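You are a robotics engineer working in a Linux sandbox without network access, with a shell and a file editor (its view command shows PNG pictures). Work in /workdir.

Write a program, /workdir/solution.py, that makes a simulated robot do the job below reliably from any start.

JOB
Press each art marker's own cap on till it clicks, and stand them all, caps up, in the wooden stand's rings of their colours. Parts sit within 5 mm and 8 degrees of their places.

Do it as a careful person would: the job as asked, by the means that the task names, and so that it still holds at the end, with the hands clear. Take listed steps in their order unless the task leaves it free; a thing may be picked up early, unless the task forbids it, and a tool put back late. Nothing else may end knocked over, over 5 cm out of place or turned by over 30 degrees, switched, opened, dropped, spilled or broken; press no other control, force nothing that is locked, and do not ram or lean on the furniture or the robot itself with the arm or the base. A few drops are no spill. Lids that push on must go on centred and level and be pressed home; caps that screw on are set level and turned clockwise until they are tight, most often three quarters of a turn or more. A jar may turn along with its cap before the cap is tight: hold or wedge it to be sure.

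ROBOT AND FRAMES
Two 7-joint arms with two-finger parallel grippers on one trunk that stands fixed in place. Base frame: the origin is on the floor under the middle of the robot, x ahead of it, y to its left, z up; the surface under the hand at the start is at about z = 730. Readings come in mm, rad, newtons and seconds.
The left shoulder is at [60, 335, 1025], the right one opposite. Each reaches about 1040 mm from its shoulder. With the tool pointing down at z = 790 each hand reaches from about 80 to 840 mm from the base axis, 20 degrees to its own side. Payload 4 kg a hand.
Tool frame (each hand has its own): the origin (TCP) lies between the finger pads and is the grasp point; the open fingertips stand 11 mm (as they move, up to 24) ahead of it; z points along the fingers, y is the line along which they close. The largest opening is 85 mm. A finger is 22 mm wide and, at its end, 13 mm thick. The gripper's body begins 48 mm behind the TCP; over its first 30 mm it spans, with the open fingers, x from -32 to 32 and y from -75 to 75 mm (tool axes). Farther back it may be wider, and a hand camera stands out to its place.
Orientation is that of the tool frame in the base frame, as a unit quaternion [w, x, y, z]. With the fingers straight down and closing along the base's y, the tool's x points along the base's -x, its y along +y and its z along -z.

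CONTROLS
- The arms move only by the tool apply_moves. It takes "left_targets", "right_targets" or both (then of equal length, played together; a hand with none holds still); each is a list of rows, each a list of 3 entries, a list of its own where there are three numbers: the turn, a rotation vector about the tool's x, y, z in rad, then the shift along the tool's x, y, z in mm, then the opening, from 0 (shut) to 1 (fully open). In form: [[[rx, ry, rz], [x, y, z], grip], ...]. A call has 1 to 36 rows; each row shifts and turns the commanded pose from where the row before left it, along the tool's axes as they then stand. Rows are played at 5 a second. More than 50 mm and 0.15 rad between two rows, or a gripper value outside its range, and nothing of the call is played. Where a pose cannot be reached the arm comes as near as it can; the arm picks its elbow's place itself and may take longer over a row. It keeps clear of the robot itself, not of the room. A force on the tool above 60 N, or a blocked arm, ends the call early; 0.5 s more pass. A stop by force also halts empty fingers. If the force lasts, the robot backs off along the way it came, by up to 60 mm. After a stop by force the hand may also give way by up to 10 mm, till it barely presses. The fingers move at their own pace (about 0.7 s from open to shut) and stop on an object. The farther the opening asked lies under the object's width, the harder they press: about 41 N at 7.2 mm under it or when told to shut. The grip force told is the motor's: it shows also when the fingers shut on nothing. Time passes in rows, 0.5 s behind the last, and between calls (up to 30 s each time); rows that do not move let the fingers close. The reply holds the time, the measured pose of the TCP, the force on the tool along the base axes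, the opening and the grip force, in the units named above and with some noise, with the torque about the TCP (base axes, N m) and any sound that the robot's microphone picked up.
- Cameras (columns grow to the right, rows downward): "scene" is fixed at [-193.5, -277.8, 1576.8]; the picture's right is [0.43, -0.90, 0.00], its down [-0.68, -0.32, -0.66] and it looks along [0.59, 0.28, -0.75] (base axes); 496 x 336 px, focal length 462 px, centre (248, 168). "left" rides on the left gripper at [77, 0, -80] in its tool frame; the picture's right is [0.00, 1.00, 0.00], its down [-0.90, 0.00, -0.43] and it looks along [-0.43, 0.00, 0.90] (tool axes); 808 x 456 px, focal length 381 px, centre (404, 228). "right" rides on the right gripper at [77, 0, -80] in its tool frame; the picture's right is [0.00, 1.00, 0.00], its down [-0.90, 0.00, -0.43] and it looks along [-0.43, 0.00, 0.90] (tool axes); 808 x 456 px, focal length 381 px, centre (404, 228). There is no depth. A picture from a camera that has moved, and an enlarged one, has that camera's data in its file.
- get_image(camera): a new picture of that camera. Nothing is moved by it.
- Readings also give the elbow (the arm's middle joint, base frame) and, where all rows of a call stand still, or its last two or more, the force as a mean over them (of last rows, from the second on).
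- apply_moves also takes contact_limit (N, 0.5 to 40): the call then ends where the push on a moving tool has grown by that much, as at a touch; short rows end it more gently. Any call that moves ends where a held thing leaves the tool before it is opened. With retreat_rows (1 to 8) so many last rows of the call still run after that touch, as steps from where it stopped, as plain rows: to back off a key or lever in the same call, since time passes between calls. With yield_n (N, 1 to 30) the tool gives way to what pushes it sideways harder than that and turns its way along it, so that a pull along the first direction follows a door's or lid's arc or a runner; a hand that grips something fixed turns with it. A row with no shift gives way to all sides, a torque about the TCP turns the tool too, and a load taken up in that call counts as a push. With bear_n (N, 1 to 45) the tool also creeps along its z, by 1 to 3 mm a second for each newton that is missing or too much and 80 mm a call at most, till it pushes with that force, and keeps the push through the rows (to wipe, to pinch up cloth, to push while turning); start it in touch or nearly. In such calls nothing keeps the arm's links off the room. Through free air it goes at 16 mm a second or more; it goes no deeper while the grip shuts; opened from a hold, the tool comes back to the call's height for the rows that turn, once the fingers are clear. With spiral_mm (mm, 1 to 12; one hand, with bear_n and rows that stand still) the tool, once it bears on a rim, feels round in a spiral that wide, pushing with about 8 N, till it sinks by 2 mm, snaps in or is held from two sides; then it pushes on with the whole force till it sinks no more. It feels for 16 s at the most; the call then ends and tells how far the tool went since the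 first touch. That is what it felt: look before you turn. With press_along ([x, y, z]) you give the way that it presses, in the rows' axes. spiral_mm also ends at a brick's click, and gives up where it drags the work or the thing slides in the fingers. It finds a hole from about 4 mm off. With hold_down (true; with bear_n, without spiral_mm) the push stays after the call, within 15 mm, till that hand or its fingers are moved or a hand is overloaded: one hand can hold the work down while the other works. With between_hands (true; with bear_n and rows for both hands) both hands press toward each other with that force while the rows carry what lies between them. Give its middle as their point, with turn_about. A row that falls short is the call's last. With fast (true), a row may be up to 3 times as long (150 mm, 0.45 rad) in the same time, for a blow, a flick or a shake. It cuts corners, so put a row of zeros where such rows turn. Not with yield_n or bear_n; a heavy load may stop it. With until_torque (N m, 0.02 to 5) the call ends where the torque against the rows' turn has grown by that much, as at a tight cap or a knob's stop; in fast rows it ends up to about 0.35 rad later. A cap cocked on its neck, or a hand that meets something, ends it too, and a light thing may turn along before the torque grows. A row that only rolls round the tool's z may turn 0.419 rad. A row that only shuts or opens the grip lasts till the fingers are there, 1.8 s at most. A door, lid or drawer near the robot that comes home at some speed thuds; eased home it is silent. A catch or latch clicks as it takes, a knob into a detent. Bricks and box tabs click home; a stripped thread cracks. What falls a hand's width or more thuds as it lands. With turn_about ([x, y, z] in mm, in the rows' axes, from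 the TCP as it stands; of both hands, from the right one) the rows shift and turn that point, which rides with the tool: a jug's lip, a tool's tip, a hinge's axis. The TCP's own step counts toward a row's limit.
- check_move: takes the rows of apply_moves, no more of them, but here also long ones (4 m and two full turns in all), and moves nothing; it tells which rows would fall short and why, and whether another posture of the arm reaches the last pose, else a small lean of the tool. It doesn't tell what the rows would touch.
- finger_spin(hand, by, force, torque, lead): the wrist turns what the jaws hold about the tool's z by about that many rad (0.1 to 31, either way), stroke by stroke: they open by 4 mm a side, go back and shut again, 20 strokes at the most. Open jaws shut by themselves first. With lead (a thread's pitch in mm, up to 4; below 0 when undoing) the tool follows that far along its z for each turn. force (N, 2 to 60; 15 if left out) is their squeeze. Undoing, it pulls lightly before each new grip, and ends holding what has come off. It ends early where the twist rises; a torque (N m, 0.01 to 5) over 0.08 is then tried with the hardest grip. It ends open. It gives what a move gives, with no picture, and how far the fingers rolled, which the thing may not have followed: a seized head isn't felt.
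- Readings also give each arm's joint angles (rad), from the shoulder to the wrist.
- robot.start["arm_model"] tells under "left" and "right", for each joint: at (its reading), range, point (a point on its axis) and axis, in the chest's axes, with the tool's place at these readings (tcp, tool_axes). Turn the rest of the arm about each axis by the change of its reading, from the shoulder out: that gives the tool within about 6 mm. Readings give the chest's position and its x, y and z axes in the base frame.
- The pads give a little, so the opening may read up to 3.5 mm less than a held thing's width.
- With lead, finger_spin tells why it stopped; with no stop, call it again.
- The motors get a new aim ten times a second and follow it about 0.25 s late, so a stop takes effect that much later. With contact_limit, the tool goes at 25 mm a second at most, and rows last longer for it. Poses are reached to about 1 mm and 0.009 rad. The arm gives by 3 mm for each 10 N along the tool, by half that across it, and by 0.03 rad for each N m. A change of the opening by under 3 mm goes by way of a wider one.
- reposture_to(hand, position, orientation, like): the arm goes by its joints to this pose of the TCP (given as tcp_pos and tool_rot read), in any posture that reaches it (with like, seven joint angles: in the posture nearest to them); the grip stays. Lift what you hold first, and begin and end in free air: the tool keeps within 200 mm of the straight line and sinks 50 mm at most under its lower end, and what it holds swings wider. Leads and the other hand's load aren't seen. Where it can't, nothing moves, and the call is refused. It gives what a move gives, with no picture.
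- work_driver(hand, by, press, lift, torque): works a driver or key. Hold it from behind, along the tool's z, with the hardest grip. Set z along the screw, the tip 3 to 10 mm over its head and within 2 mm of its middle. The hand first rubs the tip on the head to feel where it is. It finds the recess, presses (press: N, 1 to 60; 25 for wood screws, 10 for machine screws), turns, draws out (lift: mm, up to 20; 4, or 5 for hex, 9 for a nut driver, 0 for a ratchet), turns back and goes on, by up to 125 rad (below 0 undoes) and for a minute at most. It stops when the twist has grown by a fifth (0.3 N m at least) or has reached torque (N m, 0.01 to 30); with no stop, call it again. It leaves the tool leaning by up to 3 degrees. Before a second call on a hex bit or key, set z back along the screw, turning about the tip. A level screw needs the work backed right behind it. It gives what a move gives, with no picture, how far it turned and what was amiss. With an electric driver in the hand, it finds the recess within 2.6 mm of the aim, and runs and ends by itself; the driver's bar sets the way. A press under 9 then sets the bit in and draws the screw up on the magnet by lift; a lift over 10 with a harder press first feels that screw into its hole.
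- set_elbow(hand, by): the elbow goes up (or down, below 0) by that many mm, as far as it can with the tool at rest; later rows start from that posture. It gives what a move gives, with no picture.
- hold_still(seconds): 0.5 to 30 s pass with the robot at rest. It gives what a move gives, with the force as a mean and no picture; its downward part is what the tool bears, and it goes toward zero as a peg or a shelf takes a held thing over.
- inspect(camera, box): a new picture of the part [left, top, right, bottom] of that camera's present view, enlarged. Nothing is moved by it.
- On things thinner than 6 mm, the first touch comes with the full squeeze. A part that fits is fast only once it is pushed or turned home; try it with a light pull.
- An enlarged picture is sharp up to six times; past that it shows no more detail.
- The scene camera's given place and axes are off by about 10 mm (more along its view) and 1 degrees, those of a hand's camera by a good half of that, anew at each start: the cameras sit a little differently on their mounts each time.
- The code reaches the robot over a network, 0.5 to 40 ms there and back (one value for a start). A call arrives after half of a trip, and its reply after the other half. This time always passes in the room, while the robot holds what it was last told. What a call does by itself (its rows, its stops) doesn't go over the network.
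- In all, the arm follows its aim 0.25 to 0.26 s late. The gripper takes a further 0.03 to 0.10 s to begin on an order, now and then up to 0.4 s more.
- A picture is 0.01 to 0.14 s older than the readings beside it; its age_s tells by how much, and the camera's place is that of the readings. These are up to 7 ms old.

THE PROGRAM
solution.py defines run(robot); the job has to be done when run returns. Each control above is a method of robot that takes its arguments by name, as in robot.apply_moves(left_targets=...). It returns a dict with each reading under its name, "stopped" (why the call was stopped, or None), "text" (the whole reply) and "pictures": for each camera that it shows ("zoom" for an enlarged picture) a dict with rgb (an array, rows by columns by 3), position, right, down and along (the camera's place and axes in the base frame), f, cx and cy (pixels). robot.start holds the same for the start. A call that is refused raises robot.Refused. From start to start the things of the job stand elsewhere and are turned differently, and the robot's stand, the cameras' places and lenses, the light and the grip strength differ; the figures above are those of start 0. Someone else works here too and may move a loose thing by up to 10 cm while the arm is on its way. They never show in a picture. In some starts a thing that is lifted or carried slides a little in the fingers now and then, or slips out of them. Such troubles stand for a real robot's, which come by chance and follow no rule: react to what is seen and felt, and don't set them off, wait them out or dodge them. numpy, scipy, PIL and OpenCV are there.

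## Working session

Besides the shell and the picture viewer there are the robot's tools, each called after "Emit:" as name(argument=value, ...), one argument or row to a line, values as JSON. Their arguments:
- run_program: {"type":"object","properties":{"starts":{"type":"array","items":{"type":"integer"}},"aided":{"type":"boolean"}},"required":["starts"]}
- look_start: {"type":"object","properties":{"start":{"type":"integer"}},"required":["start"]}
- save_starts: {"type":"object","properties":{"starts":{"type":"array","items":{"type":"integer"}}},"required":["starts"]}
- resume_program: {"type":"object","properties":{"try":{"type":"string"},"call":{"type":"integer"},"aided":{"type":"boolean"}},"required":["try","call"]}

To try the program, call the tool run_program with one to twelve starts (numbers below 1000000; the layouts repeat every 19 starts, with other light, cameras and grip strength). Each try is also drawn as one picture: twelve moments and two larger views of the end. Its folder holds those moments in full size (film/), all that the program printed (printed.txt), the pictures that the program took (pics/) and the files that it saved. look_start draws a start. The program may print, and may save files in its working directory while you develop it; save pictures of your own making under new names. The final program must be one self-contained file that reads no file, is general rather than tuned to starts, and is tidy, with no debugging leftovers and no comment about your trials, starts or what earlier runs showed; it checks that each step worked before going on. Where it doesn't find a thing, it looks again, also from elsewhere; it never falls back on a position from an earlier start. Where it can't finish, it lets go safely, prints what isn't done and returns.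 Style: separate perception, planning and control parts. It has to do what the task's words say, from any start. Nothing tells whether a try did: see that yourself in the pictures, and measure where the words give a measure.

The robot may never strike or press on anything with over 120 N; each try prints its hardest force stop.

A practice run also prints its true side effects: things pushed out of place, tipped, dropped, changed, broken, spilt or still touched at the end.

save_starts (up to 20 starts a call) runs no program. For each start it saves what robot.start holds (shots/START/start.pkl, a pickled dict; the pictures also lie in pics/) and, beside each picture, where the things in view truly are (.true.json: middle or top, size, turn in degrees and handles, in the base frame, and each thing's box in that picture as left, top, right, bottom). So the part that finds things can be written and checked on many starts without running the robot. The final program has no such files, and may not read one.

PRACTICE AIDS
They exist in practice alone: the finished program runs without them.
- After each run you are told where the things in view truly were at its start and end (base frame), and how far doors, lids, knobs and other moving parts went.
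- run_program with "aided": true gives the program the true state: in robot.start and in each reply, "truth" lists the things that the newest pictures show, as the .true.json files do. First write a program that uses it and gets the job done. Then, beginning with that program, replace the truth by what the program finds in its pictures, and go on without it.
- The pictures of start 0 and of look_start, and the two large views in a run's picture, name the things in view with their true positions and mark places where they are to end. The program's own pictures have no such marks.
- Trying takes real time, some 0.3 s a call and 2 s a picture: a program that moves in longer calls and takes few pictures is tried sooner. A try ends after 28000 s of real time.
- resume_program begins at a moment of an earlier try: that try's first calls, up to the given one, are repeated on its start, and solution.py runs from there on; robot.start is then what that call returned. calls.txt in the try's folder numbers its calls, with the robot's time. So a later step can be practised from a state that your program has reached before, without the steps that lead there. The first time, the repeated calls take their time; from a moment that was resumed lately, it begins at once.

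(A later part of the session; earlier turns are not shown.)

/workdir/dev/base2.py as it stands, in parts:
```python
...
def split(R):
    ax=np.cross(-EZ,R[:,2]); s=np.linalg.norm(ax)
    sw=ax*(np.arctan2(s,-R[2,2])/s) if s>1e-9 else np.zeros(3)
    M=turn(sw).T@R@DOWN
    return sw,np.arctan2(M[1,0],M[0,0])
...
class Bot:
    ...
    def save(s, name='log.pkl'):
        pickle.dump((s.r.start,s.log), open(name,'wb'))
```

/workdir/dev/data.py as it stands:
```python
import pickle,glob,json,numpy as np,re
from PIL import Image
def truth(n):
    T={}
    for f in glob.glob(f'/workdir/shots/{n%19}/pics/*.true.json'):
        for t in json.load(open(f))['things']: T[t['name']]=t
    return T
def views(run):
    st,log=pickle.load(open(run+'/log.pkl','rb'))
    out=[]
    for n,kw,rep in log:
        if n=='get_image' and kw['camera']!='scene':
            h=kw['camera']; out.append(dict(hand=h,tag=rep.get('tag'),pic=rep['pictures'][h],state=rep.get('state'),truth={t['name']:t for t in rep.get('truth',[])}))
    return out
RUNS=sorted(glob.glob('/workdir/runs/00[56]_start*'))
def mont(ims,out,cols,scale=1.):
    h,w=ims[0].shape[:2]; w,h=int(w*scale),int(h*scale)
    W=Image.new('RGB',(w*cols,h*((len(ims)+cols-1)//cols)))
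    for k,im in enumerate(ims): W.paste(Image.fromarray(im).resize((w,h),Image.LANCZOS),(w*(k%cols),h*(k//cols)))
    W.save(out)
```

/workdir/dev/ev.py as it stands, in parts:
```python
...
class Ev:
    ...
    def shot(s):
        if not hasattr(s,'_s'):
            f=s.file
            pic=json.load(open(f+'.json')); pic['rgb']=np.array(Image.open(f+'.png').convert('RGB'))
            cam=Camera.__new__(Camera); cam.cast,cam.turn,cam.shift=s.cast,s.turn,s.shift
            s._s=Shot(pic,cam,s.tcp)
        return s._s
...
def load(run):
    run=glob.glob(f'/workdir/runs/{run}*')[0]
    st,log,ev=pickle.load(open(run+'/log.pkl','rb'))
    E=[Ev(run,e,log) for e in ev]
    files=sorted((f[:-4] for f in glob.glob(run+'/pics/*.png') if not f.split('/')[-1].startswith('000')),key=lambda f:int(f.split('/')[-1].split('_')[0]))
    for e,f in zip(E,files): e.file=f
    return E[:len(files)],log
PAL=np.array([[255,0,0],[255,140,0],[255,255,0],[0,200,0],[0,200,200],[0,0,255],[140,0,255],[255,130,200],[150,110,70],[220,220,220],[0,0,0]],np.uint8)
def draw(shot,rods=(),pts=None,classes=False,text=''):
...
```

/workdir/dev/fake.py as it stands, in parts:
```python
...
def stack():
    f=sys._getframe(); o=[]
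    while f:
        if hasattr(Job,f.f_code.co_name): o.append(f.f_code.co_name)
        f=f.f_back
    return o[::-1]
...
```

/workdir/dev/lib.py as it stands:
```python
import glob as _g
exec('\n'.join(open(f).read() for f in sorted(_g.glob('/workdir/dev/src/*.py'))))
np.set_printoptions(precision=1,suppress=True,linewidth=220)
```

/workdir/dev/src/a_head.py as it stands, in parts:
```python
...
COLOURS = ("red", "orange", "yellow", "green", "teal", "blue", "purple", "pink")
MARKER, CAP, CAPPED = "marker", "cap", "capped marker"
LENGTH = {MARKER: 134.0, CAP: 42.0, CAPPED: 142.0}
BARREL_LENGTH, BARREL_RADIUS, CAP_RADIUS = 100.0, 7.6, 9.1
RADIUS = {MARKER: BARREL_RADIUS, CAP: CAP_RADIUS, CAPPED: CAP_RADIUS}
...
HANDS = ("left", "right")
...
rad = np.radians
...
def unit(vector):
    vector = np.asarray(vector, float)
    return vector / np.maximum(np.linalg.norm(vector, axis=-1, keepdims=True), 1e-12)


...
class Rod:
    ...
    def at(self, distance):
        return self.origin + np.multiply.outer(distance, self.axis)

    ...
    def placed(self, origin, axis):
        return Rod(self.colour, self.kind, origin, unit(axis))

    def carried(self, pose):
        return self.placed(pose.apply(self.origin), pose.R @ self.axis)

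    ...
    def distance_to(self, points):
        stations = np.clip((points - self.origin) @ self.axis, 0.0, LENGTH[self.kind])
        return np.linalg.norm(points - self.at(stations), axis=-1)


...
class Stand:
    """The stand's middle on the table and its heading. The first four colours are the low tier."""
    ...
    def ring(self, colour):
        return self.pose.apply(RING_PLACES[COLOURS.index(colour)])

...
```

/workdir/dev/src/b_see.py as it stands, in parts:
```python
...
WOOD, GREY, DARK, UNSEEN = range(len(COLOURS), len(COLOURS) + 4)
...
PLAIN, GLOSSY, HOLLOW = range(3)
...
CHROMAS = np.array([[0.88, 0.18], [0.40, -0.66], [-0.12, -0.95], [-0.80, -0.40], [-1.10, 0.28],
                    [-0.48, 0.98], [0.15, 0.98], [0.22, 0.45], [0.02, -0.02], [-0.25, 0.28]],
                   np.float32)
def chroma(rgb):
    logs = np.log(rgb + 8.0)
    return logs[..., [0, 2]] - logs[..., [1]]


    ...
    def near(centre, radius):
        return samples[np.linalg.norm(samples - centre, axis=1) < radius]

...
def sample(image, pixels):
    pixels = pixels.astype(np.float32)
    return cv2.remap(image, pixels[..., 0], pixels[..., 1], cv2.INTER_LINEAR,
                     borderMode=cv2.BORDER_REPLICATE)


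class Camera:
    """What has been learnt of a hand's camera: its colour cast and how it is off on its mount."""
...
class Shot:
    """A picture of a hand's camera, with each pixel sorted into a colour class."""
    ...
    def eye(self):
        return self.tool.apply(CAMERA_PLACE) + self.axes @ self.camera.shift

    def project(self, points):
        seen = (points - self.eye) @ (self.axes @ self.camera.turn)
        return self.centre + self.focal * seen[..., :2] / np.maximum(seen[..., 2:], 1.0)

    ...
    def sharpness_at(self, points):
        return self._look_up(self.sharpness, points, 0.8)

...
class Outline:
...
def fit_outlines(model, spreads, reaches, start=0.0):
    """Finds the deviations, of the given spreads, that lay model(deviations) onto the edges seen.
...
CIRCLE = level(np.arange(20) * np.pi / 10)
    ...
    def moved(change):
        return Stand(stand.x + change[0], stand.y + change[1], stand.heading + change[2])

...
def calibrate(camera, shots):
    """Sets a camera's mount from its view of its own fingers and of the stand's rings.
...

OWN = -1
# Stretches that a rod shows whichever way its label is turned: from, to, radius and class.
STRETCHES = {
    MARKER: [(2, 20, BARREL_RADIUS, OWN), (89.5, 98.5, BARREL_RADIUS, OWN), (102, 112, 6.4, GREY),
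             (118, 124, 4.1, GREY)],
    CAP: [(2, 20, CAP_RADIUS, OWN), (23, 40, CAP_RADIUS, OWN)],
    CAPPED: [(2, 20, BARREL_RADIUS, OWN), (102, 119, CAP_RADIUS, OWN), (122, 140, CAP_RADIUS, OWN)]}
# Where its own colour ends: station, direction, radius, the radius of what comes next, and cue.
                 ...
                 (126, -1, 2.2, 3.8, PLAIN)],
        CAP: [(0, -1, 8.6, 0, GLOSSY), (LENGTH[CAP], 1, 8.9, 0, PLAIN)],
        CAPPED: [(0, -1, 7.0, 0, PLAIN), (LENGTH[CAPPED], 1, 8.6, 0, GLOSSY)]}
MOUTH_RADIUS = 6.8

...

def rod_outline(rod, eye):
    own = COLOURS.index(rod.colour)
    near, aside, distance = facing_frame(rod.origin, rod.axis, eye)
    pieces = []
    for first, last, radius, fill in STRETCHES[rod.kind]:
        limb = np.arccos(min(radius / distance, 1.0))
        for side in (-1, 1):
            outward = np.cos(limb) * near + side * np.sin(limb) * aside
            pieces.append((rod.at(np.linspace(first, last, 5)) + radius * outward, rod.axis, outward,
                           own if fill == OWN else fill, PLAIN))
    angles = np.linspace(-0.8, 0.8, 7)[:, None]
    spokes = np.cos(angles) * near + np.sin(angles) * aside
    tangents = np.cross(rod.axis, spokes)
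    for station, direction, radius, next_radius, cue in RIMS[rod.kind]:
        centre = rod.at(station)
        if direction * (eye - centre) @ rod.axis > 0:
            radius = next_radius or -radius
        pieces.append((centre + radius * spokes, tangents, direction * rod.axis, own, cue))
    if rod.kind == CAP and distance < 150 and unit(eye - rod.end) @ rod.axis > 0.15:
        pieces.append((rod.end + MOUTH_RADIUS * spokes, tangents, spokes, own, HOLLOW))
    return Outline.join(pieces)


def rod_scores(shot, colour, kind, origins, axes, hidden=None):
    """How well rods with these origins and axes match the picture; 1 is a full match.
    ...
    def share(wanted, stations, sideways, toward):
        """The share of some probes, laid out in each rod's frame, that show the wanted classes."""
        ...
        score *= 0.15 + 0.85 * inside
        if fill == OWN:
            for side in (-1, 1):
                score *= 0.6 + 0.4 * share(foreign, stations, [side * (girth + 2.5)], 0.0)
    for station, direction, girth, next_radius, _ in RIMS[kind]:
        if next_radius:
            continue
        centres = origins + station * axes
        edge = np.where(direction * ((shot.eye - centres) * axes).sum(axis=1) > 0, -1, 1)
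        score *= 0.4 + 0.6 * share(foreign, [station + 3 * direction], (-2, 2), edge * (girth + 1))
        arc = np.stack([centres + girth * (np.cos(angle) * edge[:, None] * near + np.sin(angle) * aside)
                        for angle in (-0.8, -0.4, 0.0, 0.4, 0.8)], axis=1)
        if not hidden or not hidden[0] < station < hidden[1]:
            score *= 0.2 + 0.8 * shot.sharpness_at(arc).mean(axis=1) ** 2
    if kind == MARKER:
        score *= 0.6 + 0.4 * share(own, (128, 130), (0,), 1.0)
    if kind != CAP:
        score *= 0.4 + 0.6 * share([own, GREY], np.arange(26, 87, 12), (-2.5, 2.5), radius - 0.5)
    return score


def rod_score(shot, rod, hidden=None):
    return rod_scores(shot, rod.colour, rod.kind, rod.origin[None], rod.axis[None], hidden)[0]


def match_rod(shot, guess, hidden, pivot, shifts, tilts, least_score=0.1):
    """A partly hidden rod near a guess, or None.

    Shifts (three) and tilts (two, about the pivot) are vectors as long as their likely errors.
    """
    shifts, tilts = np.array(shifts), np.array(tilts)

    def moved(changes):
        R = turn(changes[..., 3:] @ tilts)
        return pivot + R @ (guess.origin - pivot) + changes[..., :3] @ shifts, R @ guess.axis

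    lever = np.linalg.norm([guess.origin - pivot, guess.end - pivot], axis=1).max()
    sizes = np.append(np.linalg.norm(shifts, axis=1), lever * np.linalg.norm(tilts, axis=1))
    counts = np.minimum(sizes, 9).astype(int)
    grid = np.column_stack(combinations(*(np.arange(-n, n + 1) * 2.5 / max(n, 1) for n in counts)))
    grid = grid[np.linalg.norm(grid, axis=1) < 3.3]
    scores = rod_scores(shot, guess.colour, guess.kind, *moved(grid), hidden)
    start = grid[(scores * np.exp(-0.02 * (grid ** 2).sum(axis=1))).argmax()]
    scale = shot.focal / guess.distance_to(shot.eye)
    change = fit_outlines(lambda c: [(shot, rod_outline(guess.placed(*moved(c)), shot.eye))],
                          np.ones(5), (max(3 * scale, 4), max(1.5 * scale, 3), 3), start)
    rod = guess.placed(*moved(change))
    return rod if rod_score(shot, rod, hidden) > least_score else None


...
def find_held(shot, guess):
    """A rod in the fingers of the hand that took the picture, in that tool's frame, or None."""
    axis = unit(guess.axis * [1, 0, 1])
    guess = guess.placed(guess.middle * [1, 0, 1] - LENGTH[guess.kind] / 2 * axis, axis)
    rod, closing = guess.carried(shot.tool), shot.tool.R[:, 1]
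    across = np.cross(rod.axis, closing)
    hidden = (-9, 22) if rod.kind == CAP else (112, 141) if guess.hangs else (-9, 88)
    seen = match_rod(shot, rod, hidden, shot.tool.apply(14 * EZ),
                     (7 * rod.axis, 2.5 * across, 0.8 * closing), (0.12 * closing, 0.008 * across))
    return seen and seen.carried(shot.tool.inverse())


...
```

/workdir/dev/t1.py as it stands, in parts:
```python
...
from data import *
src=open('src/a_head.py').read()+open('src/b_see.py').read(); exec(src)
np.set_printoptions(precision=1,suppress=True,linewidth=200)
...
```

View /workdir/dev/m.png

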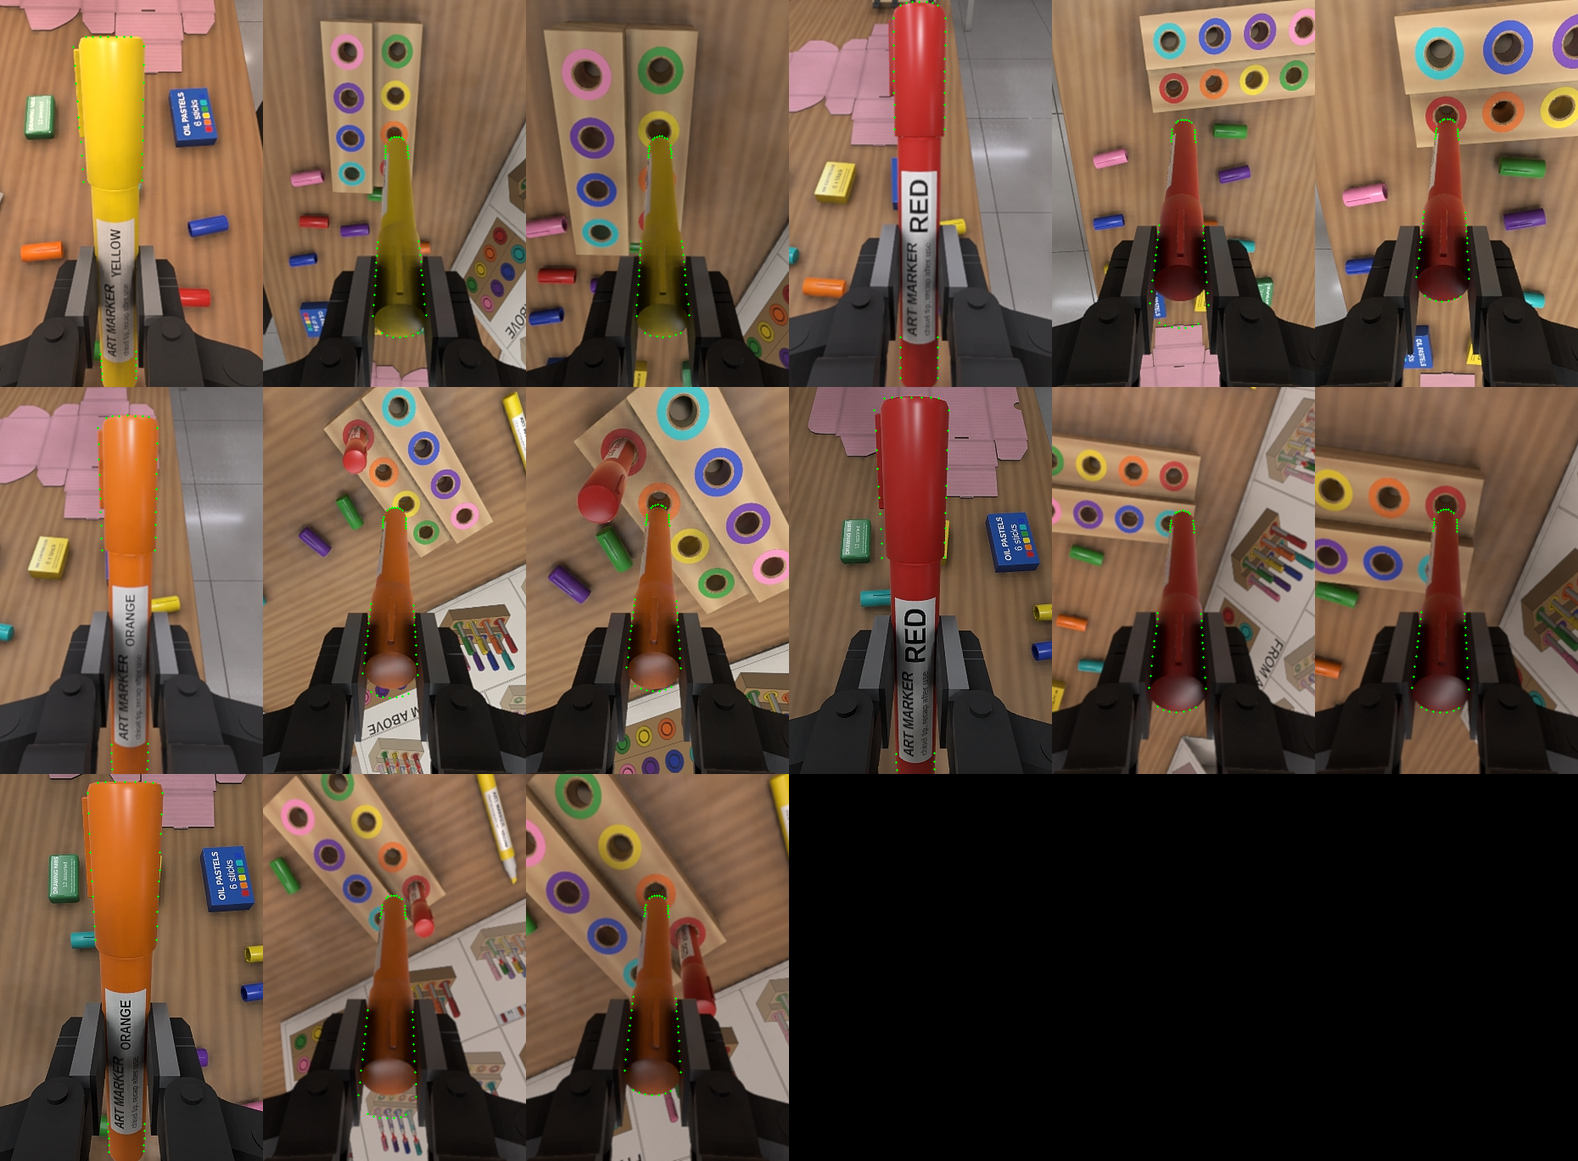

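```bash
cd /workdir/dev; python3 - <<'E'
s=open('src/b_see.py').read()
def rep(a,b):
    global s
    assert s.count(a)==1,(s.count(a),a)
    s=s.replace(a,b)
rep('''    if rod.kind == CAP and distance < 150 and unit(eye - rod.end) @ rod.axis > 0.15:
        pieces.append((rod.end + MOUTH_RADIUS * spokes, tangents, spokes, own, HOLLOW))
''','''    if rod.kind == CAP:
        shows = distance < 150 and unit(eye - rod.end) @ rod.axis > 0.15
        pieces.append((rod.end + MOUTH_RADIUS * spokes, tangents, spokes, UNSEEN,
                       HOLLOW if shows else PLAIN))
''')
rep("def rod_outline(rod, eye):\n",'''def rod_outline(rod, eye, swell=0.0):
    """A rod's sides and rims as seen from the eye. Its sides may seem wider by the swell."""
''')
rep('''            pieces.append((rod.at(np.linspace(first, last, 5)) + radius * outward, rod.axis, outward,
                           own if fill == OWN else fill, PLAIN))''','''            pieces.append((rod.at(np.linspace(first, last, 5)) + (radius + swell) * outward, rod.axis,
                           outward, own if fill == OWN else fill, PLAIN))''')
rep('''    for first, last, radius, fill in STRETCHES[rod.kind]:
        limb''','''    for first, last, radius, fill in STRETCHES[rod.kind]:
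        if (rod.kind, first) == (CAPPED, CLIP_STATION):
            continue
        limb''')
rep('''    CAPPED: [(2, 20, BARREL_RADIUS, OWN), (102, 119, CAP_RADIUS, OWN), (122, 140, CAP_RADIUS, OWN)]}''','''    CAPPED: [(2, 20, BARREL_RADIUS, OWN), (102, 113, CAP_RADIUS, OWN),
             (CLIP_STATION, 138, CAP_RADIUS, OWN)]}''')
rep("OWN = -1\n","OWN = -1\nCLIP_STATION = 115\n")
a=s.index("    lever = np.linalg.norm([guess.origin - pivot"); b=s.index("    return rod if rod_score(shot, rod, hidden)")
s=s[:a]+'''    scatter, best = np.random.default_rng(0), np.zeros((1, 5))
    for spread in (1.3, 0.4, 0.15):
        tried = np.concatenate([best, scatter.choice(best, 4000) + scatter.normal(0, spread, (4000, 5))])
        scores = rod_scores(shot, guess.colour, guess.kind, *moved(tried), hidden)
        best = tried[np.argsort(-scores * np.exp(-0.08 * (tried ** 2).sum(axis=1)))[:40]]
    scale = shot.focal / guess.distance_to(shot.eye)
    change = fit_outlines(lambda c: [(shot, rod_outline(guess.placed(*moved(c[:5])), shot.eye, c[5]))],
                          [1] * 5 + [0.5], (max(2 * scale, 4), max(scale, 3), 3), np.append(best[0], 0))
    rod = guess.placed(*moved(change[:5]))
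'''+s[b:]
rep("(7 * rod.axis, 2.5 * across, 0.8 * closing), (0.12 * closing, 0.008 * across))","(6 * rod.axis, 1.5 * across, 0.6 * closing), (0.09 * closing, 0.008 * across))")
open('src/b_see.py','w').write(s)
E
time python3 t8.py c 009_start0 009_start6 009_start13; python3 t8.py m 009_start0 009_start6 009_start13; python3 t8.py hk 009_start0 009_start6 009_start13
```

```text
009_start0 57 yellow c pitch -15.9 (prior -14.9) err [ 1.5 -0.1  0.8] tilt err 0.8 mouth True sc 0.75
009_start0 64 yellow c pitch -18.0 (prior -14.9) err [ 1.9  0.2 -0.1] tilt err 1.2 mouth True sc 0.89
009_start0 73 yellow c pitch -18.0 (prior -14.9) err [1.8 0.  0.4] tilt err 0.8 mouth True sc 0.75
009_start0 79 yellow c pitch -17.9 (prior -14.9) err [ 1.5 -0.1  0.6] tilt err 0.5 mouth True sc 0.78
009_start0 92 yellow c pitch -17.9 (prior -14.9) err [ 1.9 -0.2 -0.1] tilt err 0.6 mouth True sc 0.80
009_start0 98 yellow c pitch -18.0 (prior -14.9) err [ 2.4 -0.1 -0. ] tilt err 0.8 mouth True sc 0.83
009_start0 105 yellow c pitch -18.0 (prior -14.9) err [2.3 0.2 0.5] tilt err 0.9 mouth True sc 0.86
009_start0 117 yellow c pitch -19.5 (prior -14.9) err [ 1.7 -0.4  1.2] tilt err 0.2 mouth True sc 0.75
009_start6 60 red c pitch 8.0 (prior 10.1) err [ 0.  -0.5  1.1] tilt err 1.9 mouth True sc 0.94
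009_start6 67 red c pitch 8.7 (prior 10.1) err [ 0.4 -0.3  1.1] tilt err 0.7 mouth True sc 1.00
009_start6 125 orange c pitch 13.2 (prior 14.6) err [-0.2  0.4  2.4] tilt err 0.9 mouth True sc 1.00
009_start6 132 orange c pitch 13.6 (prior 14.6) err [ 0.  -0.   1.6] tilt err 1.0 mouth True sc 1.00
009_start13 52 red c pitch 15.3 (prior 14.9) err [-0.2  0.5  2.7] tilt err -0.2 mouth True sc 1.00
009_start13 59 red c pitch 14.4 (prior 14.9) err [-0.2  0.1  1.7] tilt err 0.3 mouth True sc 0.97
009_start13 114 orange c pitch 13.9 (prior 15.3) err [ 0.3 -0.3  1.7] tilt err 1.1 mouth True sc 0.91
009_start13 121 orange c pitch 14.2 (prior 15.3) err [ 0.2 -0.1  2.4] tilt err 0.6 mouth True sc 0.97
009_start0 46 yellow m pitch 5.8 (prior 4.8) err [ 0.7  0.  -1. ] tilt err 0.9 sc 0.71
009_start0 63 yellow m pitch 2.0 (prior 4.8) err [0.8 0.1 0.1] tilt err 0.3 sc 0.52
009_start0 72 yellow m pitch 2.1 (prior 4.8) err [ 0.3 -0.   0.2] tilt err -0.0 sc 0.50
009_start0 78 yellow m pitch 1.5 (prior 4.8) err [0.5 0.1 0.3] tilt err -0.8 sc 0.51
009_start0 91 yellow m pitch 1.0 (prior 4.8) err [ 0.3 -0.4  0. ] tilt err 0.6 sc 0.53
009_start0 97 yellow m pitch 1.9 (prior 4.8) err [ 0.5  0.3 -0.6] tilt err 0.9 sc 0.53
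009_start0 104 yellow m pitch 1.0 (prior 4.8) err [ 0.  -0.1 -0.5] tilt err 0.8 sc 0.53
009_start0 116 yellow m pitch -0.7 (prior 4.8) err [ 1.1 -0.4  0.8] tilt err 0.1 sc 0.59
009_start6 49 red m pitch 14.0 (prior 15.0) err [0.6 0.2 0.5] tilt err -1.0 sc 0.80
009_start6 66 red m pitch 14.7 (prior 15.0) err [-0.2  0.3 -0.1] tilt err -0.8 sc 0.73
009_start6 113 orange m pitch 9.7 (prior 10.1) err [ 0.8 -0.1 -0.4] tilt err -0.1 sc 0.78
009_start6 131 orange m pitch 9.5 (prior 10.1) err [0.6 0.1 0.7] tilt err -0.2 sc 0.51
009_start13 41 red m pitch 5.3 (prior 5.0) err [ 0.8  0.2 -0.7] tilt err 0.3 sc 0.68
009_start13 58 red m pitch 4.3 (prior 5.0) err [ 0.8  0.5 -0. ] tilt err -0.0 sc 0.43
009_start13 102 orange m pitch -4.8 (prior -5.0) err [ 0.1 -0.4 -0.2] tilt err 0.1 sc 0.78
009_start13 120 orange m pitch -5.0 (prior -5.0) err [ 1.1 -0.7  1.2] tilt err -1.1 sc 0.46
009_start0 128 yellow k pitch 2.3 (prior -2.2) err [-0.1 -0.1  1.5] tilt err 2.2 cap err [0.  0.6 3.6] sc 0.78
009_start0 142 yellow h pitch -95.6 (prior -95.0) err [0.3 0.1 1.5] tilt err -0.0 cap err [-1.1 -0.1  1.7] sc 0.81
009_start0 144 yellow h pitch -95.6 (prior -95.0) err [ 0.7 -0.4  1.1] tilt err 0.1 cap err [-0.2 -0.5  1.2] sc 0.88
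009_start6 74 red k pitch 17.7 (prior 14.4) err [1.5 0.2 0.6] tilt err 3.1 cap err [0.9 1.1 3. ] sc 0.60
009_start6 87 red h pitch -95.6 (prior -95.2) err [0.1 0.1 2.2] tilt err 0.2 cap err [-0.9  0.7  2.5] sc 0.65
009_start6 89 red h pitch -95.7 (prior -95.2) err [0.6 0.4 1.4] tilt err -0.5 cap err [-0.9  0.2  1.6] sc 0.57
009_start6 142 orange k pitch 13.7 (prior 10.3) err [ 1.6 -0.1 -0.6] tilt err 3.1 cap err [0.3 0.8 2.4] sc 0.67
009_start6 155 orange h pitch -95.4 (prior -95.1) err [ 0.3 -0.6  2.1] tilt err 0.1 cap err [-1.2 -0.8  2.5] sc 0.81
009_start6 157 orange h pitch -96.6 (prior -95.1) err [ 1.3 -0.5 -2.2] tilt err -1.9 cap err [-0.8 -0.5 -1.9] sc 0.47
009_start13 68 red k pitch 7.3 (prior 4.0) err [0.1 0.1 0.6] tilt err 1.8 cap err [-0.1  1.   2.8] sc 0.54
009_start13 79 red h pitch -95.1 (prior -94.5) err [-0.8  0.6  2.4] tilt err 0.2 cap err [-1.3  0.1  2.6] sc 0.30
009_start13 81 red h pitch -93.2 (prior -94.5) err [-1.   0.9 15.3] tilt err 1.9 cap err [-0.3  1.4 15.3] sc 0.26
009_start13 128 orange k pitch -0.8 (prior -6.9) err [ 0.6 -0.2  2.2] tilt err 1.9 cap err [0.2 0.8 3.7] sc 0.57
009_start13 142 orange h pitch -95.3 (prior -95.0) err [-0.1 -0.3  2.2] tilt err 0.1 cap err [-0.8  0.1  2.2] sc 0.42
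009_start13 144 orange h pitch -95.5 (prior -95.0) err [ 0.4 -0.3  2. ] tilt err 0.1 cap err [-1.   0.4  2.1] sc 0.58
real	0m11.259s
user	0m10.516s
sys	0m0.370s
```

```bash
cd /workdir/dev; sed -i 's/BARREL_LENGTH, BARREL_RADIUS, CAP_RADIUS = 100.0, 7.6, 9.1/BARREL_LENGTH, BARREL_RADIUS, CAP_RADIUS = 100.0, 7.6, 8.9/' src/a_head.py
sed -i 's/CAP: \[(0, -1, 8.6, 0, GLOSSY), (LENGTH\[CAP\], 1, 8.9, 0, PLAIN)\]/CAP: [(0, -1, 8.5, 0, GLOSSY), (LENGTH[CAP], 1, 8.7, 0, PLAIN)]/; s/(LENGTH\[CAPPED\], 1, 8.6, 0, GLOSSY)/(LENGTH[CAPPED], 1, 8.5, 0, GLOSSY)/; s/MOUTH_RADIUS = 6.8/MOUTH_RADIUS = 6.65/' src/b_see.py
python3 t8.py chk 009_start0 009_start6 009_start13 | cut -c4-150
cat > t9.py <<'E'
from ev import *
import sys
E,log=load(sys.argv[1]); ims=[]
for e in E:
    if e.call in [int(a) for a in sys.argv[2:]]:
        r=find_held(e.shot,e.rod(e.hand)); w=r and r.carried(e.shot.tool)
        ims+=[draw(e.shot,[w])[100:,280:530],draw(e.shot,[],classes=True)[100:,280:530],np.repeat((e.shot.sharpness*255).astype(np.uint8)[100:,280:530,None],3,2)]
mont(ims,'m.png',6,1.1)
E
python3 t9.py 009_start13 79 81 142 144
```

```text
_start0 57 yellow c pitch -16.3 (prior -14.9) err [ 2.2 -0.1 -0. ] tilt err 1.2 mouth True sc 0.75
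_start0 64 yellow c pitch -18.4 (prior -14.9) err [ 2.7  0.2 -0.9] tilt err 1.5 mouth True sc 0.89
_start0 73 yellow c pitch -18.3 (prior -14.9) err [ 2.5 -0.  -0.4] tilt err 1.0 mouth True sc 0.75
_start0 79 yellow c pitch -18.2 (prior -14.9) err [ 2.3 -0.1 -0.2] tilt err 0.8 mouth True sc 0.78
_start0 92 yellow c pitch -18.3 (prior -14.9) err [ 2.7 -0.2 -0.9] tilt err 0.8 mouth True sc 0.80
_start0 98 yellow c pitch -18.4 (prior -14.9) err [ 3.2 -0.1 -0.9] tilt err 1.1 mouth True sc 0.83
_start0 105 yellow c pitch -18.3 (prior -14.9) err [ 3.   0.2 -0.3] tilt err 1.2 mouth True sc 0.86
_start0 117 yellow c pitch -19.9 (prior -14.9) err [ 2.6 -0.4  0.4] tilt err 0.4 mouth True sc 0.75
_start0 128 yellow k pitch 1.2 (prior -2.2) err [-0.  -0.1  1.2] tilt err 1.2 cap err [0.1 0.6 2.3] sc 0.77
_start0 142 yellow h pitch -95.5 (prior -95.0) err [0.5 0.1 1.2] tilt err 0.0 cap err [-0.9 -0.1  1.4] sc 0.81
_start0 144 yellow h pitch -95.6 (prior -95.0) err [ 0.7 -0.4  1. ] tilt err 0.2 cap err [-0.2 -0.4  1.1] sc 1.00
_start6 60 red c pitch 8.0 (prior 10.1) err [ 0.2 -0.5  0.9] tilt err 2.0 mouth True sc 0.94
_start6 67 red c pitch 8.5 (prior 10.1) err [ 0.6 -0.3  0.9] tilt err 0.9 mouth True sc 1.00
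_start6 74 red k pitch 16.2 (prior 14.4) err [0.8 0.2 0.1] tilt err 1.6 cap err [0.6 1.1 1.1] sc 0.60
_start6 87 red h pitch -95.5 (prior -95.2) err [0.2 0.1 2. ] tilt err 0.1 cap err [-0.8  0.7  2.3] sc 0.65
_start6 89 red h pitch -95.6 (prior -95.2) err [0.7 0.3 1.2] tilt err -0.5 cap err [-0.8  0.2  1.4] sc 0.64
_start6 125 orange c pitch 13.0 (prior 14.6) err [-0.1  0.4  2.2] tilt err 1.0 mouth True sc 1.00
_start6 132 orange c pitch 13.5 (prior 14.6) err [ 0.1 -0.   1.4] tilt err 1.1 mouth True sc 1.00
_start6 142 orange k pitch 12.4 (prior 10.3) err [ 1.3 -0.1 -0.7] tilt err 1.8 cap err [0.3 0.9 1. ] sc 0.67
_start6 155 orange h pitch -95.3 (prior -95.1) err [ 0.5 -0.6  1.7] tilt err 0.1 cap err [-0.9 -0.8  2. ] sc 0.81
_start6 157 orange h pitch -96.4 (prior -95.1) err [ 1.3 -0.6 -2.4] tilt err -1.8 cap err [-0.7 -0.6 -2.1] sc 0.47
_start13 52 red c pitch 15.1 (prior 14.9) err [-0.1  0.5  2.5] tilt err -0.1 mouth True sc 1.00
_start13 59 red c pitch 14.3 (prior 14.9) err [-0.1  0.1  1.6] tilt err 0.4 mouth True sc 0.97
_start13 68 red k pitch 6.0 (prior 4.0) err [-0.   0.1  0.5] tilt err 0.6 cap err [-0.   1.   1.5] sc 0.54
_start13 79 red h pitch -95.1 (prior -94.5) err [-0.7  0.6  2.2] tilt err 0.1 cap err [-1.2  0.1  2.4] sc 0.31
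_start13 81 red h pitch -93.1 (prior -94.5) err [-0.8  0.8 15.1] tilt err 1.8 cap err [-0.1  1.  15. ] sc 0.22
_start13 114 orange c pitch 13.7 (prior 15.3) err [ 0.4 -0.3  1.5] tilt err 1.3 mouth True sc 0.91
_start13 121 orange c pitch 14.0 (prior 15.3) err [ 0.3 -0.1  2.2] tilt err 0.6 mouth True sc 0.97
_start13 128 orange k pitch -1.8 (prior -6.9) err [ 0.7 -0.2  2.1] tilt err 0.8 cap err [0.3 0.8 2.6] sc 0.52
_start13 142 orange h pitch -93.1 (prior -95.0) err [-1.1  0.  15.9] tilt err 1.0 cap err [ 0.2  0.6 15.8] sc 0.37
_start13 144 orange h pitch -95.6 (prior -95.0) err [ 0.4 -0.3  1.9] tilt err 0.1 cap err [-1.   0.3  2. ] sc 0.58
```

View /workdir/dev/m.png

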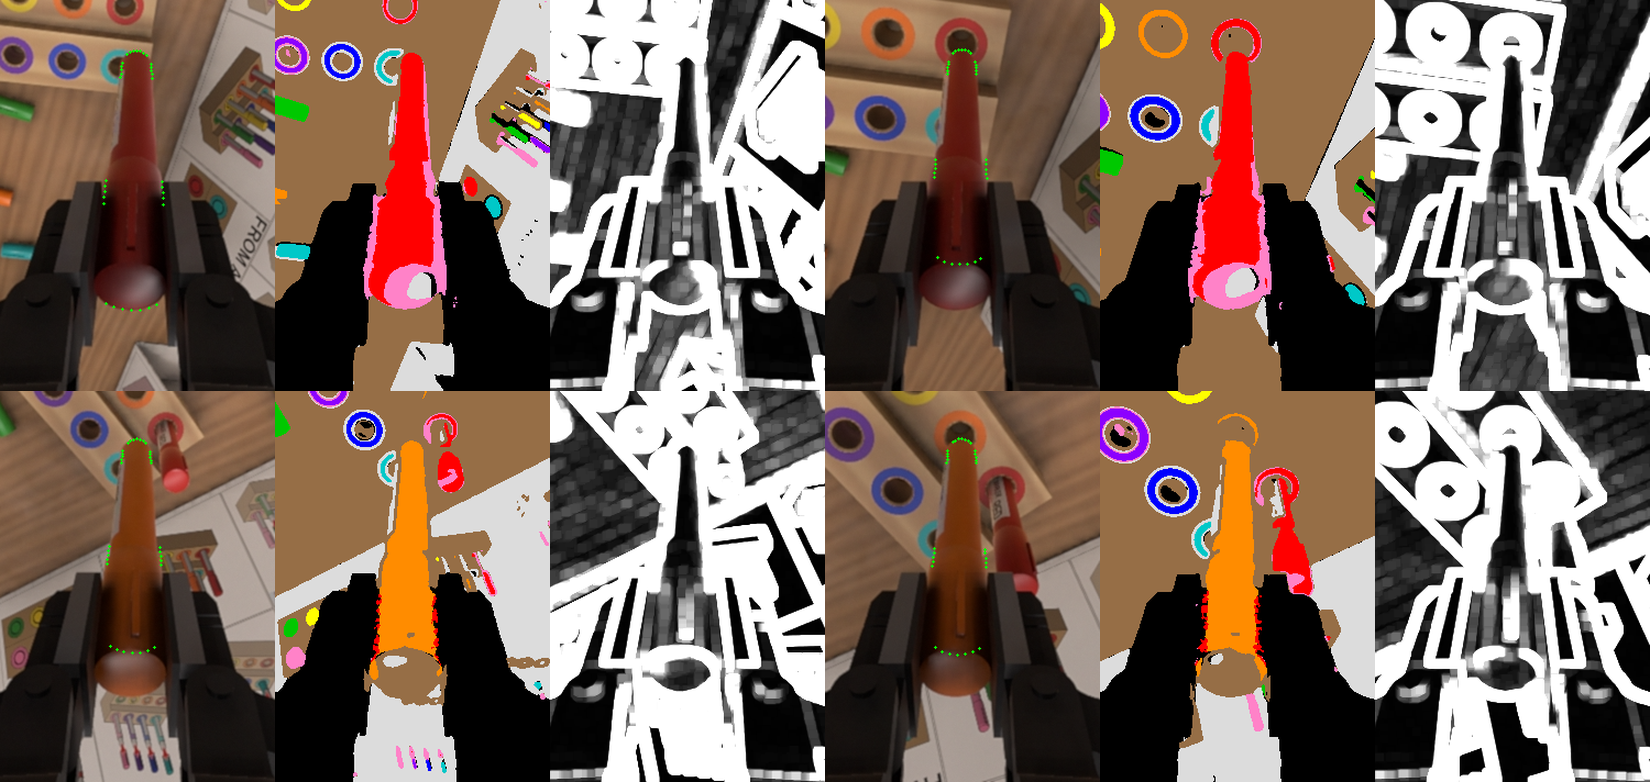

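```bash
cd /workdir/dev; python3 - <<'E'
s=open('src/b_see.py').read()
def rep(a,b):
    global s
    assert s.count(a)==1,(s.count(a),a)
    s=s.replace(a,b)
a=s.index("        edge = np.where(direction * ((shot.eye - centres)"); b=s.index("    if kind == MARKER:\n        score")
s=s[:a]+'''        faces = direction * ((shot.eye - centres) * axes).sum(axis=1) > 0
        score *= 0.4 + 0.6 * share(foreign, [station + 3 * direction], (-2, 2),
                                   np.where(faces, -girth - 1, girth + 1))
        if hidden and not hidden[0] < station < hidden[1]:
            circles = centres[:, None] + girth * (CIRCLE[:, :1] * near[:, None]
                                                  + CIRCLE[:, 1:2] * aside[:, None])
            sharpness = shot.sharpness_at(circles)
            near_arc, far_arc = sharpness[:, -3:].mean(axis=1), sharpness[:, 7:14].mean(axis=1)
            score *= np.where(faces, (0.6 + 0.4 * near_arc) * (0.2 + 0.8 * far_arc ** 2),
                              0.2 + 0.8 * near_arc ** 2)
'''+s[b:]
rep("sharpness[:, -3:].mean(axis=1), sharpness[:, 7:14].mean(axis=1)","(sharpness[:, np.arange(-3, 4) + k].mean(axis=1) for k in (0, 10))")
rep("(LENGTH[CAP], 1, 8.7, 0, PLAIN)","(LENGTH[CAP], 1, 8.9, 0, PLAIN)")
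rep("MOUTH_RADIUS = 6.65","MOUTH_RADIUS = 6.9")
rep("np.exp(-0.08 *","np.exp(-0.12 *")
open('src/b_see.py','w').write(s)
E
python3 t8.py chk 009_start0 009_start6 009_start13 | cut -c4-150
cat > t10.py <<'E'
from ev import *
import data
import matplotlib; matplotlib.use('Agg'); import matplotlib.pyplot as plt
shots=[]
for run in ['009_start0','009_start6','009_start13']:
    E,log=load(run); n=int(run.split('start')[1])
    shots+=[(n,e.shot) for e in E if 'survey' in e.where and e.call>5 or 'stand_up' in e.where]
for run in data.RUNS:
    n=int(run.split('start')[1]); V=data.views(run)
    for h in HANDS:
        vs=[v for v in V if v['hand']==h and v['tag']!='narrow']
        cam=Camera(vs[0]['pic']); S=[Shot(v['pic'],cam,v['state'][h+'_tcp_pos']) for v in vs]
        calibrate(cam,[S[0],S[1],S[-1]]); shots+=[(n,s) for s in S]
pts={k:[] for k in range(9)}
for n,s in shots:
    t=data.truth(n)['marker stand']; st=Stand(*t['centre'][:2],rad(t['yaw']))
    for k,c in enumerate(COLOURS):
        for kk,r in ((k,13),(8,20)):
            px=s.project(st.ring(c)+r*CIRCLE)
            if (px>0).all() and (px<s.size).all():
                pts[kk].append(np.median(chroma(sample(s.rgb,px[None])[0]),axis=0)-s.camera.cast)
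plt.figure(figsize=(9,9))
for k in pts:
    p=np.array(pts[k]); col=PAL[k]/255; plt.scatter(p[:,0],p[:,1],s=6,color=col); print(k,np.median(p,axis=0).round(2).tolist())
for k in range(10): plt.scatter(*CHROMAS[k],s=200,marker='x',color='k')
plt.grid(); plt.savefig('m.png',dpi=90)
E
python3 t10.py
```

```text
_start0 57 yellow c pitch -15.6 (prior -14.9) err [ 1.4 -0.1  0.9] tilt err 0.4 mouth True sc 0.70
_start0 64 yellow c pitch -17.7 (prior -14.9) err [1.8 0.2 0. ] tilt err 0.9 mouth True sc 0.87
_start0 73 yellow c pitch -17.6 (prior -14.9) err [1.7 0.  0.5] tilt err 0.6 mouth True sc 0.74
_start0 79 yellow c pitch -17.5 (prior -14.9) err [ 1.3 -0.2  0.8] tilt err 0.2 mouth True sc 0.76
_start0 92 yellow c pitch -17.6 (prior -14.9) err [ 1.8 -0.2  0. ] tilt err 0.3 mouth True sc 0.79
_start0 98 yellow c pitch -17.6 (prior -14.9) err [ 2.2 -0.1  0.1] tilt err 0.5 mouth True sc 0.80
_start0 105 yellow c pitch -17.6 (prior -14.9) err [2.1 0.2 0.6] tilt err 0.6 mouth True sc 0.84
_start0 117 yellow c pitch -19.2 (prior -14.9) err [ 1.6 -0.4  1.3] tilt err -0.1 mouth True sc 0.74
_start0 128 yellow k pitch 1.5 (prior -2.2) err [-0.  -0.1  1.2] tilt err 1.4 cap err [0.1 0.6 2.6] sc 0.76
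_start0 142 yellow h pitch -95.5 (prior -95.0) err [0.6 0.1 1.2] tilt err 0.0 cap err [-0.8 -0.   1.3] sc 0.81
_start0 144 yellow h pitch -95.6 (prior -95.0) err [ 0.8 -0.4  1. ] tilt err 0.1 cap err [-0.2 -0.4  1.1] sc 0.99
_start6 60 red c pitch 8.5 (prior 10.1) err [ 0.  -0.5  1.1] tilt err 1.5 mouth True sc 0.94
_start6 67 red c pitch 9.0 (prior 10.1) err [ 0.4 -0.3  1.1] tilt err 0.5 mouth True sc 1.00
_start6 74 red k pitch 16.2 (prior 14.4) err [0.8 0.2 0.1] tilt err 1.6 cap err [0.6 1.1 1.1] sc 0.60
_start6 87 red h pitch -95.5 (prior -95.2) err [0.2 0.1 2. ] tilt err 0.1 cap err [-0.8  0.7  2.3] sc 0.56
_start6 89 red h pitch -95.6 (prior -95.2) err [0.7 0.3 1.2] tilt err -0.4 cap err [-0.8  0.2  1.3] sc 0.59
_start6 125 orange c pitch 13.5 (prior 14.6) err [-0.2  0.4  2.4] tilt err 0.5 mouth True sc 1.00
_start6 132 orange c pitch 13.8 (prior 14.6) err [ 0.1 -0.   1.5] tilt err 0.9 mouth True sc 1.00
_start6 142 orange k pitch 12.4 (prior 10.3) err [ 1.3 -0.1 -0.7] tilt err 1.8 cap err [0.3 0.9 1. ] sc 0.67
_start6 155 orange h pitch -95.3 (prior -95.1) err [ 0.4 -0.6  1.8] tilt err 0.1 cap err [-1.  -0.8  2.2] sc 0.81
_start6 157 orange h pitch -96.9 (prior -95.1) err [ 1.9 -0.9 -0.3] tilt err -1.7 cap err [-0.5 -1.   0. ] sc 0.59
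_start13 52 red c pitch 15.5 (prior 14.9) err [-0.2  0.5  2.6] tilt err -0.4 mouth True sc 1.00
_start13 59 red c pitch 14.6 (prior 14.9) err [-0.2  0.1  1.7] tilt err 0.1 mouth True sc 0.97
_start13 68 red k pitch 6.1 (prior 4.0) err [-0.   0.1  0.5] tilt err 0.6 cap err [-0.   1.   1.5] sc 0.54
_start13 79 red h pitch -95.1 (prior -94.5) err [-0.7  0.6  2.2] tilt err 0.1 cap err [-1.1  0.1  2.4] sc 0.28
_start13 81 red h pitch -95.4 (prior -94.5) err [0.1 0.6 1.7] tilt err 0.6 cap err [-1.4  0.6  1.8] sc 0.40
_start13 114 orange c pitch 14.1 (prior 15.3) err [ 0.3 -0.3  1.6] tilt err 0.9 mouth True sc 0.91
_start13 121 orange c pitch 14.4 (prior 15.3) err [ 0.2 -0.1  2.3] tilt err 0.4 mouth True sc 0.97
_start13 128 orange k pitch -1.8 (prior -6.9) err [ 0.7 -0.2  2.1] tilt err 0.8 cap err [0.3 0.8 2.5] sc 0.52
_start13 142 orange h pitch -95.2 (prior -95.0) err [ 0.  -0.3  1.8] tilt err 0.1 cap err [-0.6  0.1  1.9] sc 0.43
_start13 144 orange h pitch -95.5 (prior -95.0) err [ 0.5 -0.3  1.8] tilt err 0.0 cap err [-0.9  0.3  1.9] sc 0.54Traceback (most recent call last):
  File "/workdir/dev/t10.py", line 3, in <module>
    import matplotlib; matplotlib.use('Agg'); import matplotlib.pyplot as plt
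    ^^^^^^^^^^^^^^^^^
ModuleNotFoundError: No module named 'matplotlib'
```

View /workdir/dev/m.png

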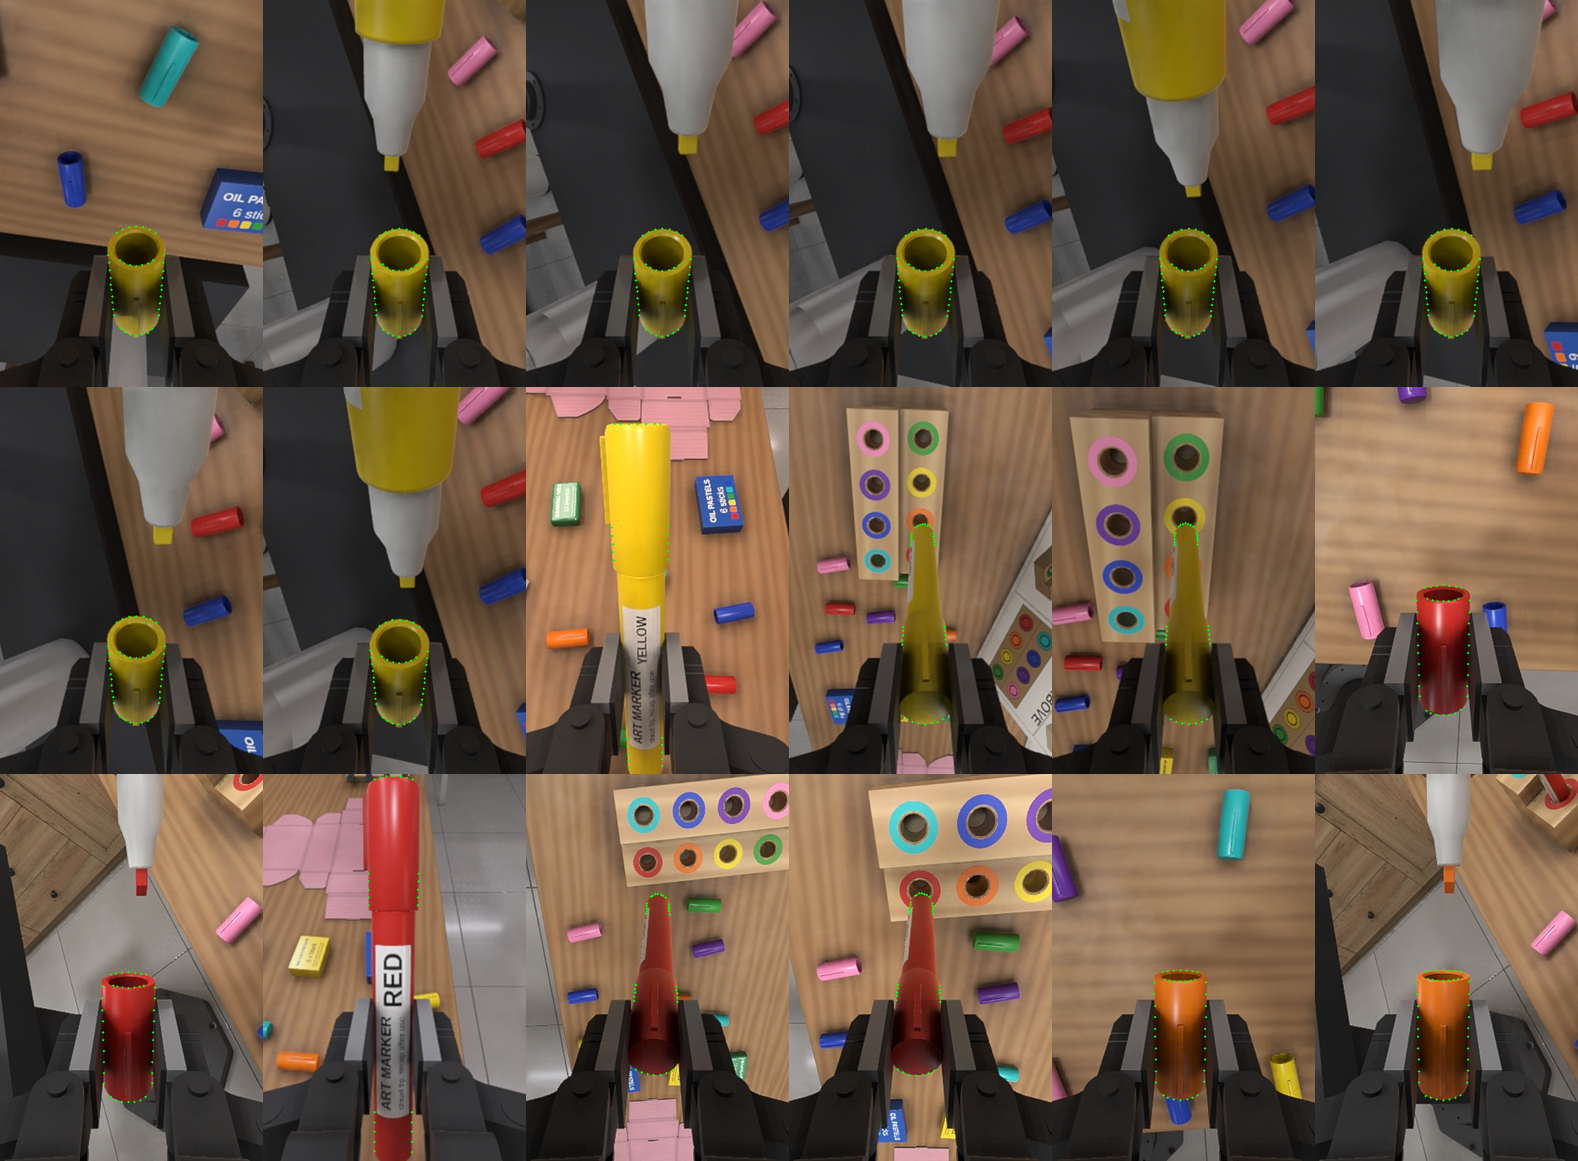

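```bash
cd /workdir/dev; python3 - <<'E'
s=open('t10.py').read()
s=s.replace("import matplotlib; matplotlib.use('Agg'); import matplotlib.pyplot as plt\n","")
s=s[:s.index("plt.figure")]+'''
im=np.full((800,800,3),255,np.uint8); P=lambda p:(int(400+300*p[0]),int(400-300*p[1]))
g=np.stack(np.meshgrid((np.arange(800)-400)/300,(400-np.arange(800))/300),-1)
cl=(g@CHROMAS.T-(CHROMAS**2).sum(1)/2).argmax(2); im=(200+PAL[cl]*0.2).astype(np.uint8)
for k in pts:
    p=np.array(pts[k]); print(k,np.median(p,axis=0).round(2).tolist())
    for q in p: cv2.circle(im,P(q),2,(PAL[k]*0.8).tolist(),-1)
for k in range(10): cv2.drawMarker(im,P(CHROMAS[k]),(0,0,0),cv2.MARKER_CROSS,20,2)
Image.fromarray(im).save('m.png'); pickle.dump(pts,open('ringpts.pkl','wb'))
'''
open('t10.py','w').write(s)
E
python3 t10.py
```

```text
0 [0.6600000262260437, 0.23999999463558197]
1 [0.33000001311302185, -0.30000001192092896]
2 [-0.12999999523162842, -0.7300000190734863]
3 [-0.8500000238418579, -0.3499999940395355]
4 [-1.159999966621399, 0.28999999165534973]
5 [-0.44999998807907104, 0.9700000286102295]
6 [0.1599999964237213, 1.0099999904632568]
7 [0.2199999988079071, 0.5099999904632568]
8 [-0.05999999865889549, 0.029999999329447746]
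```

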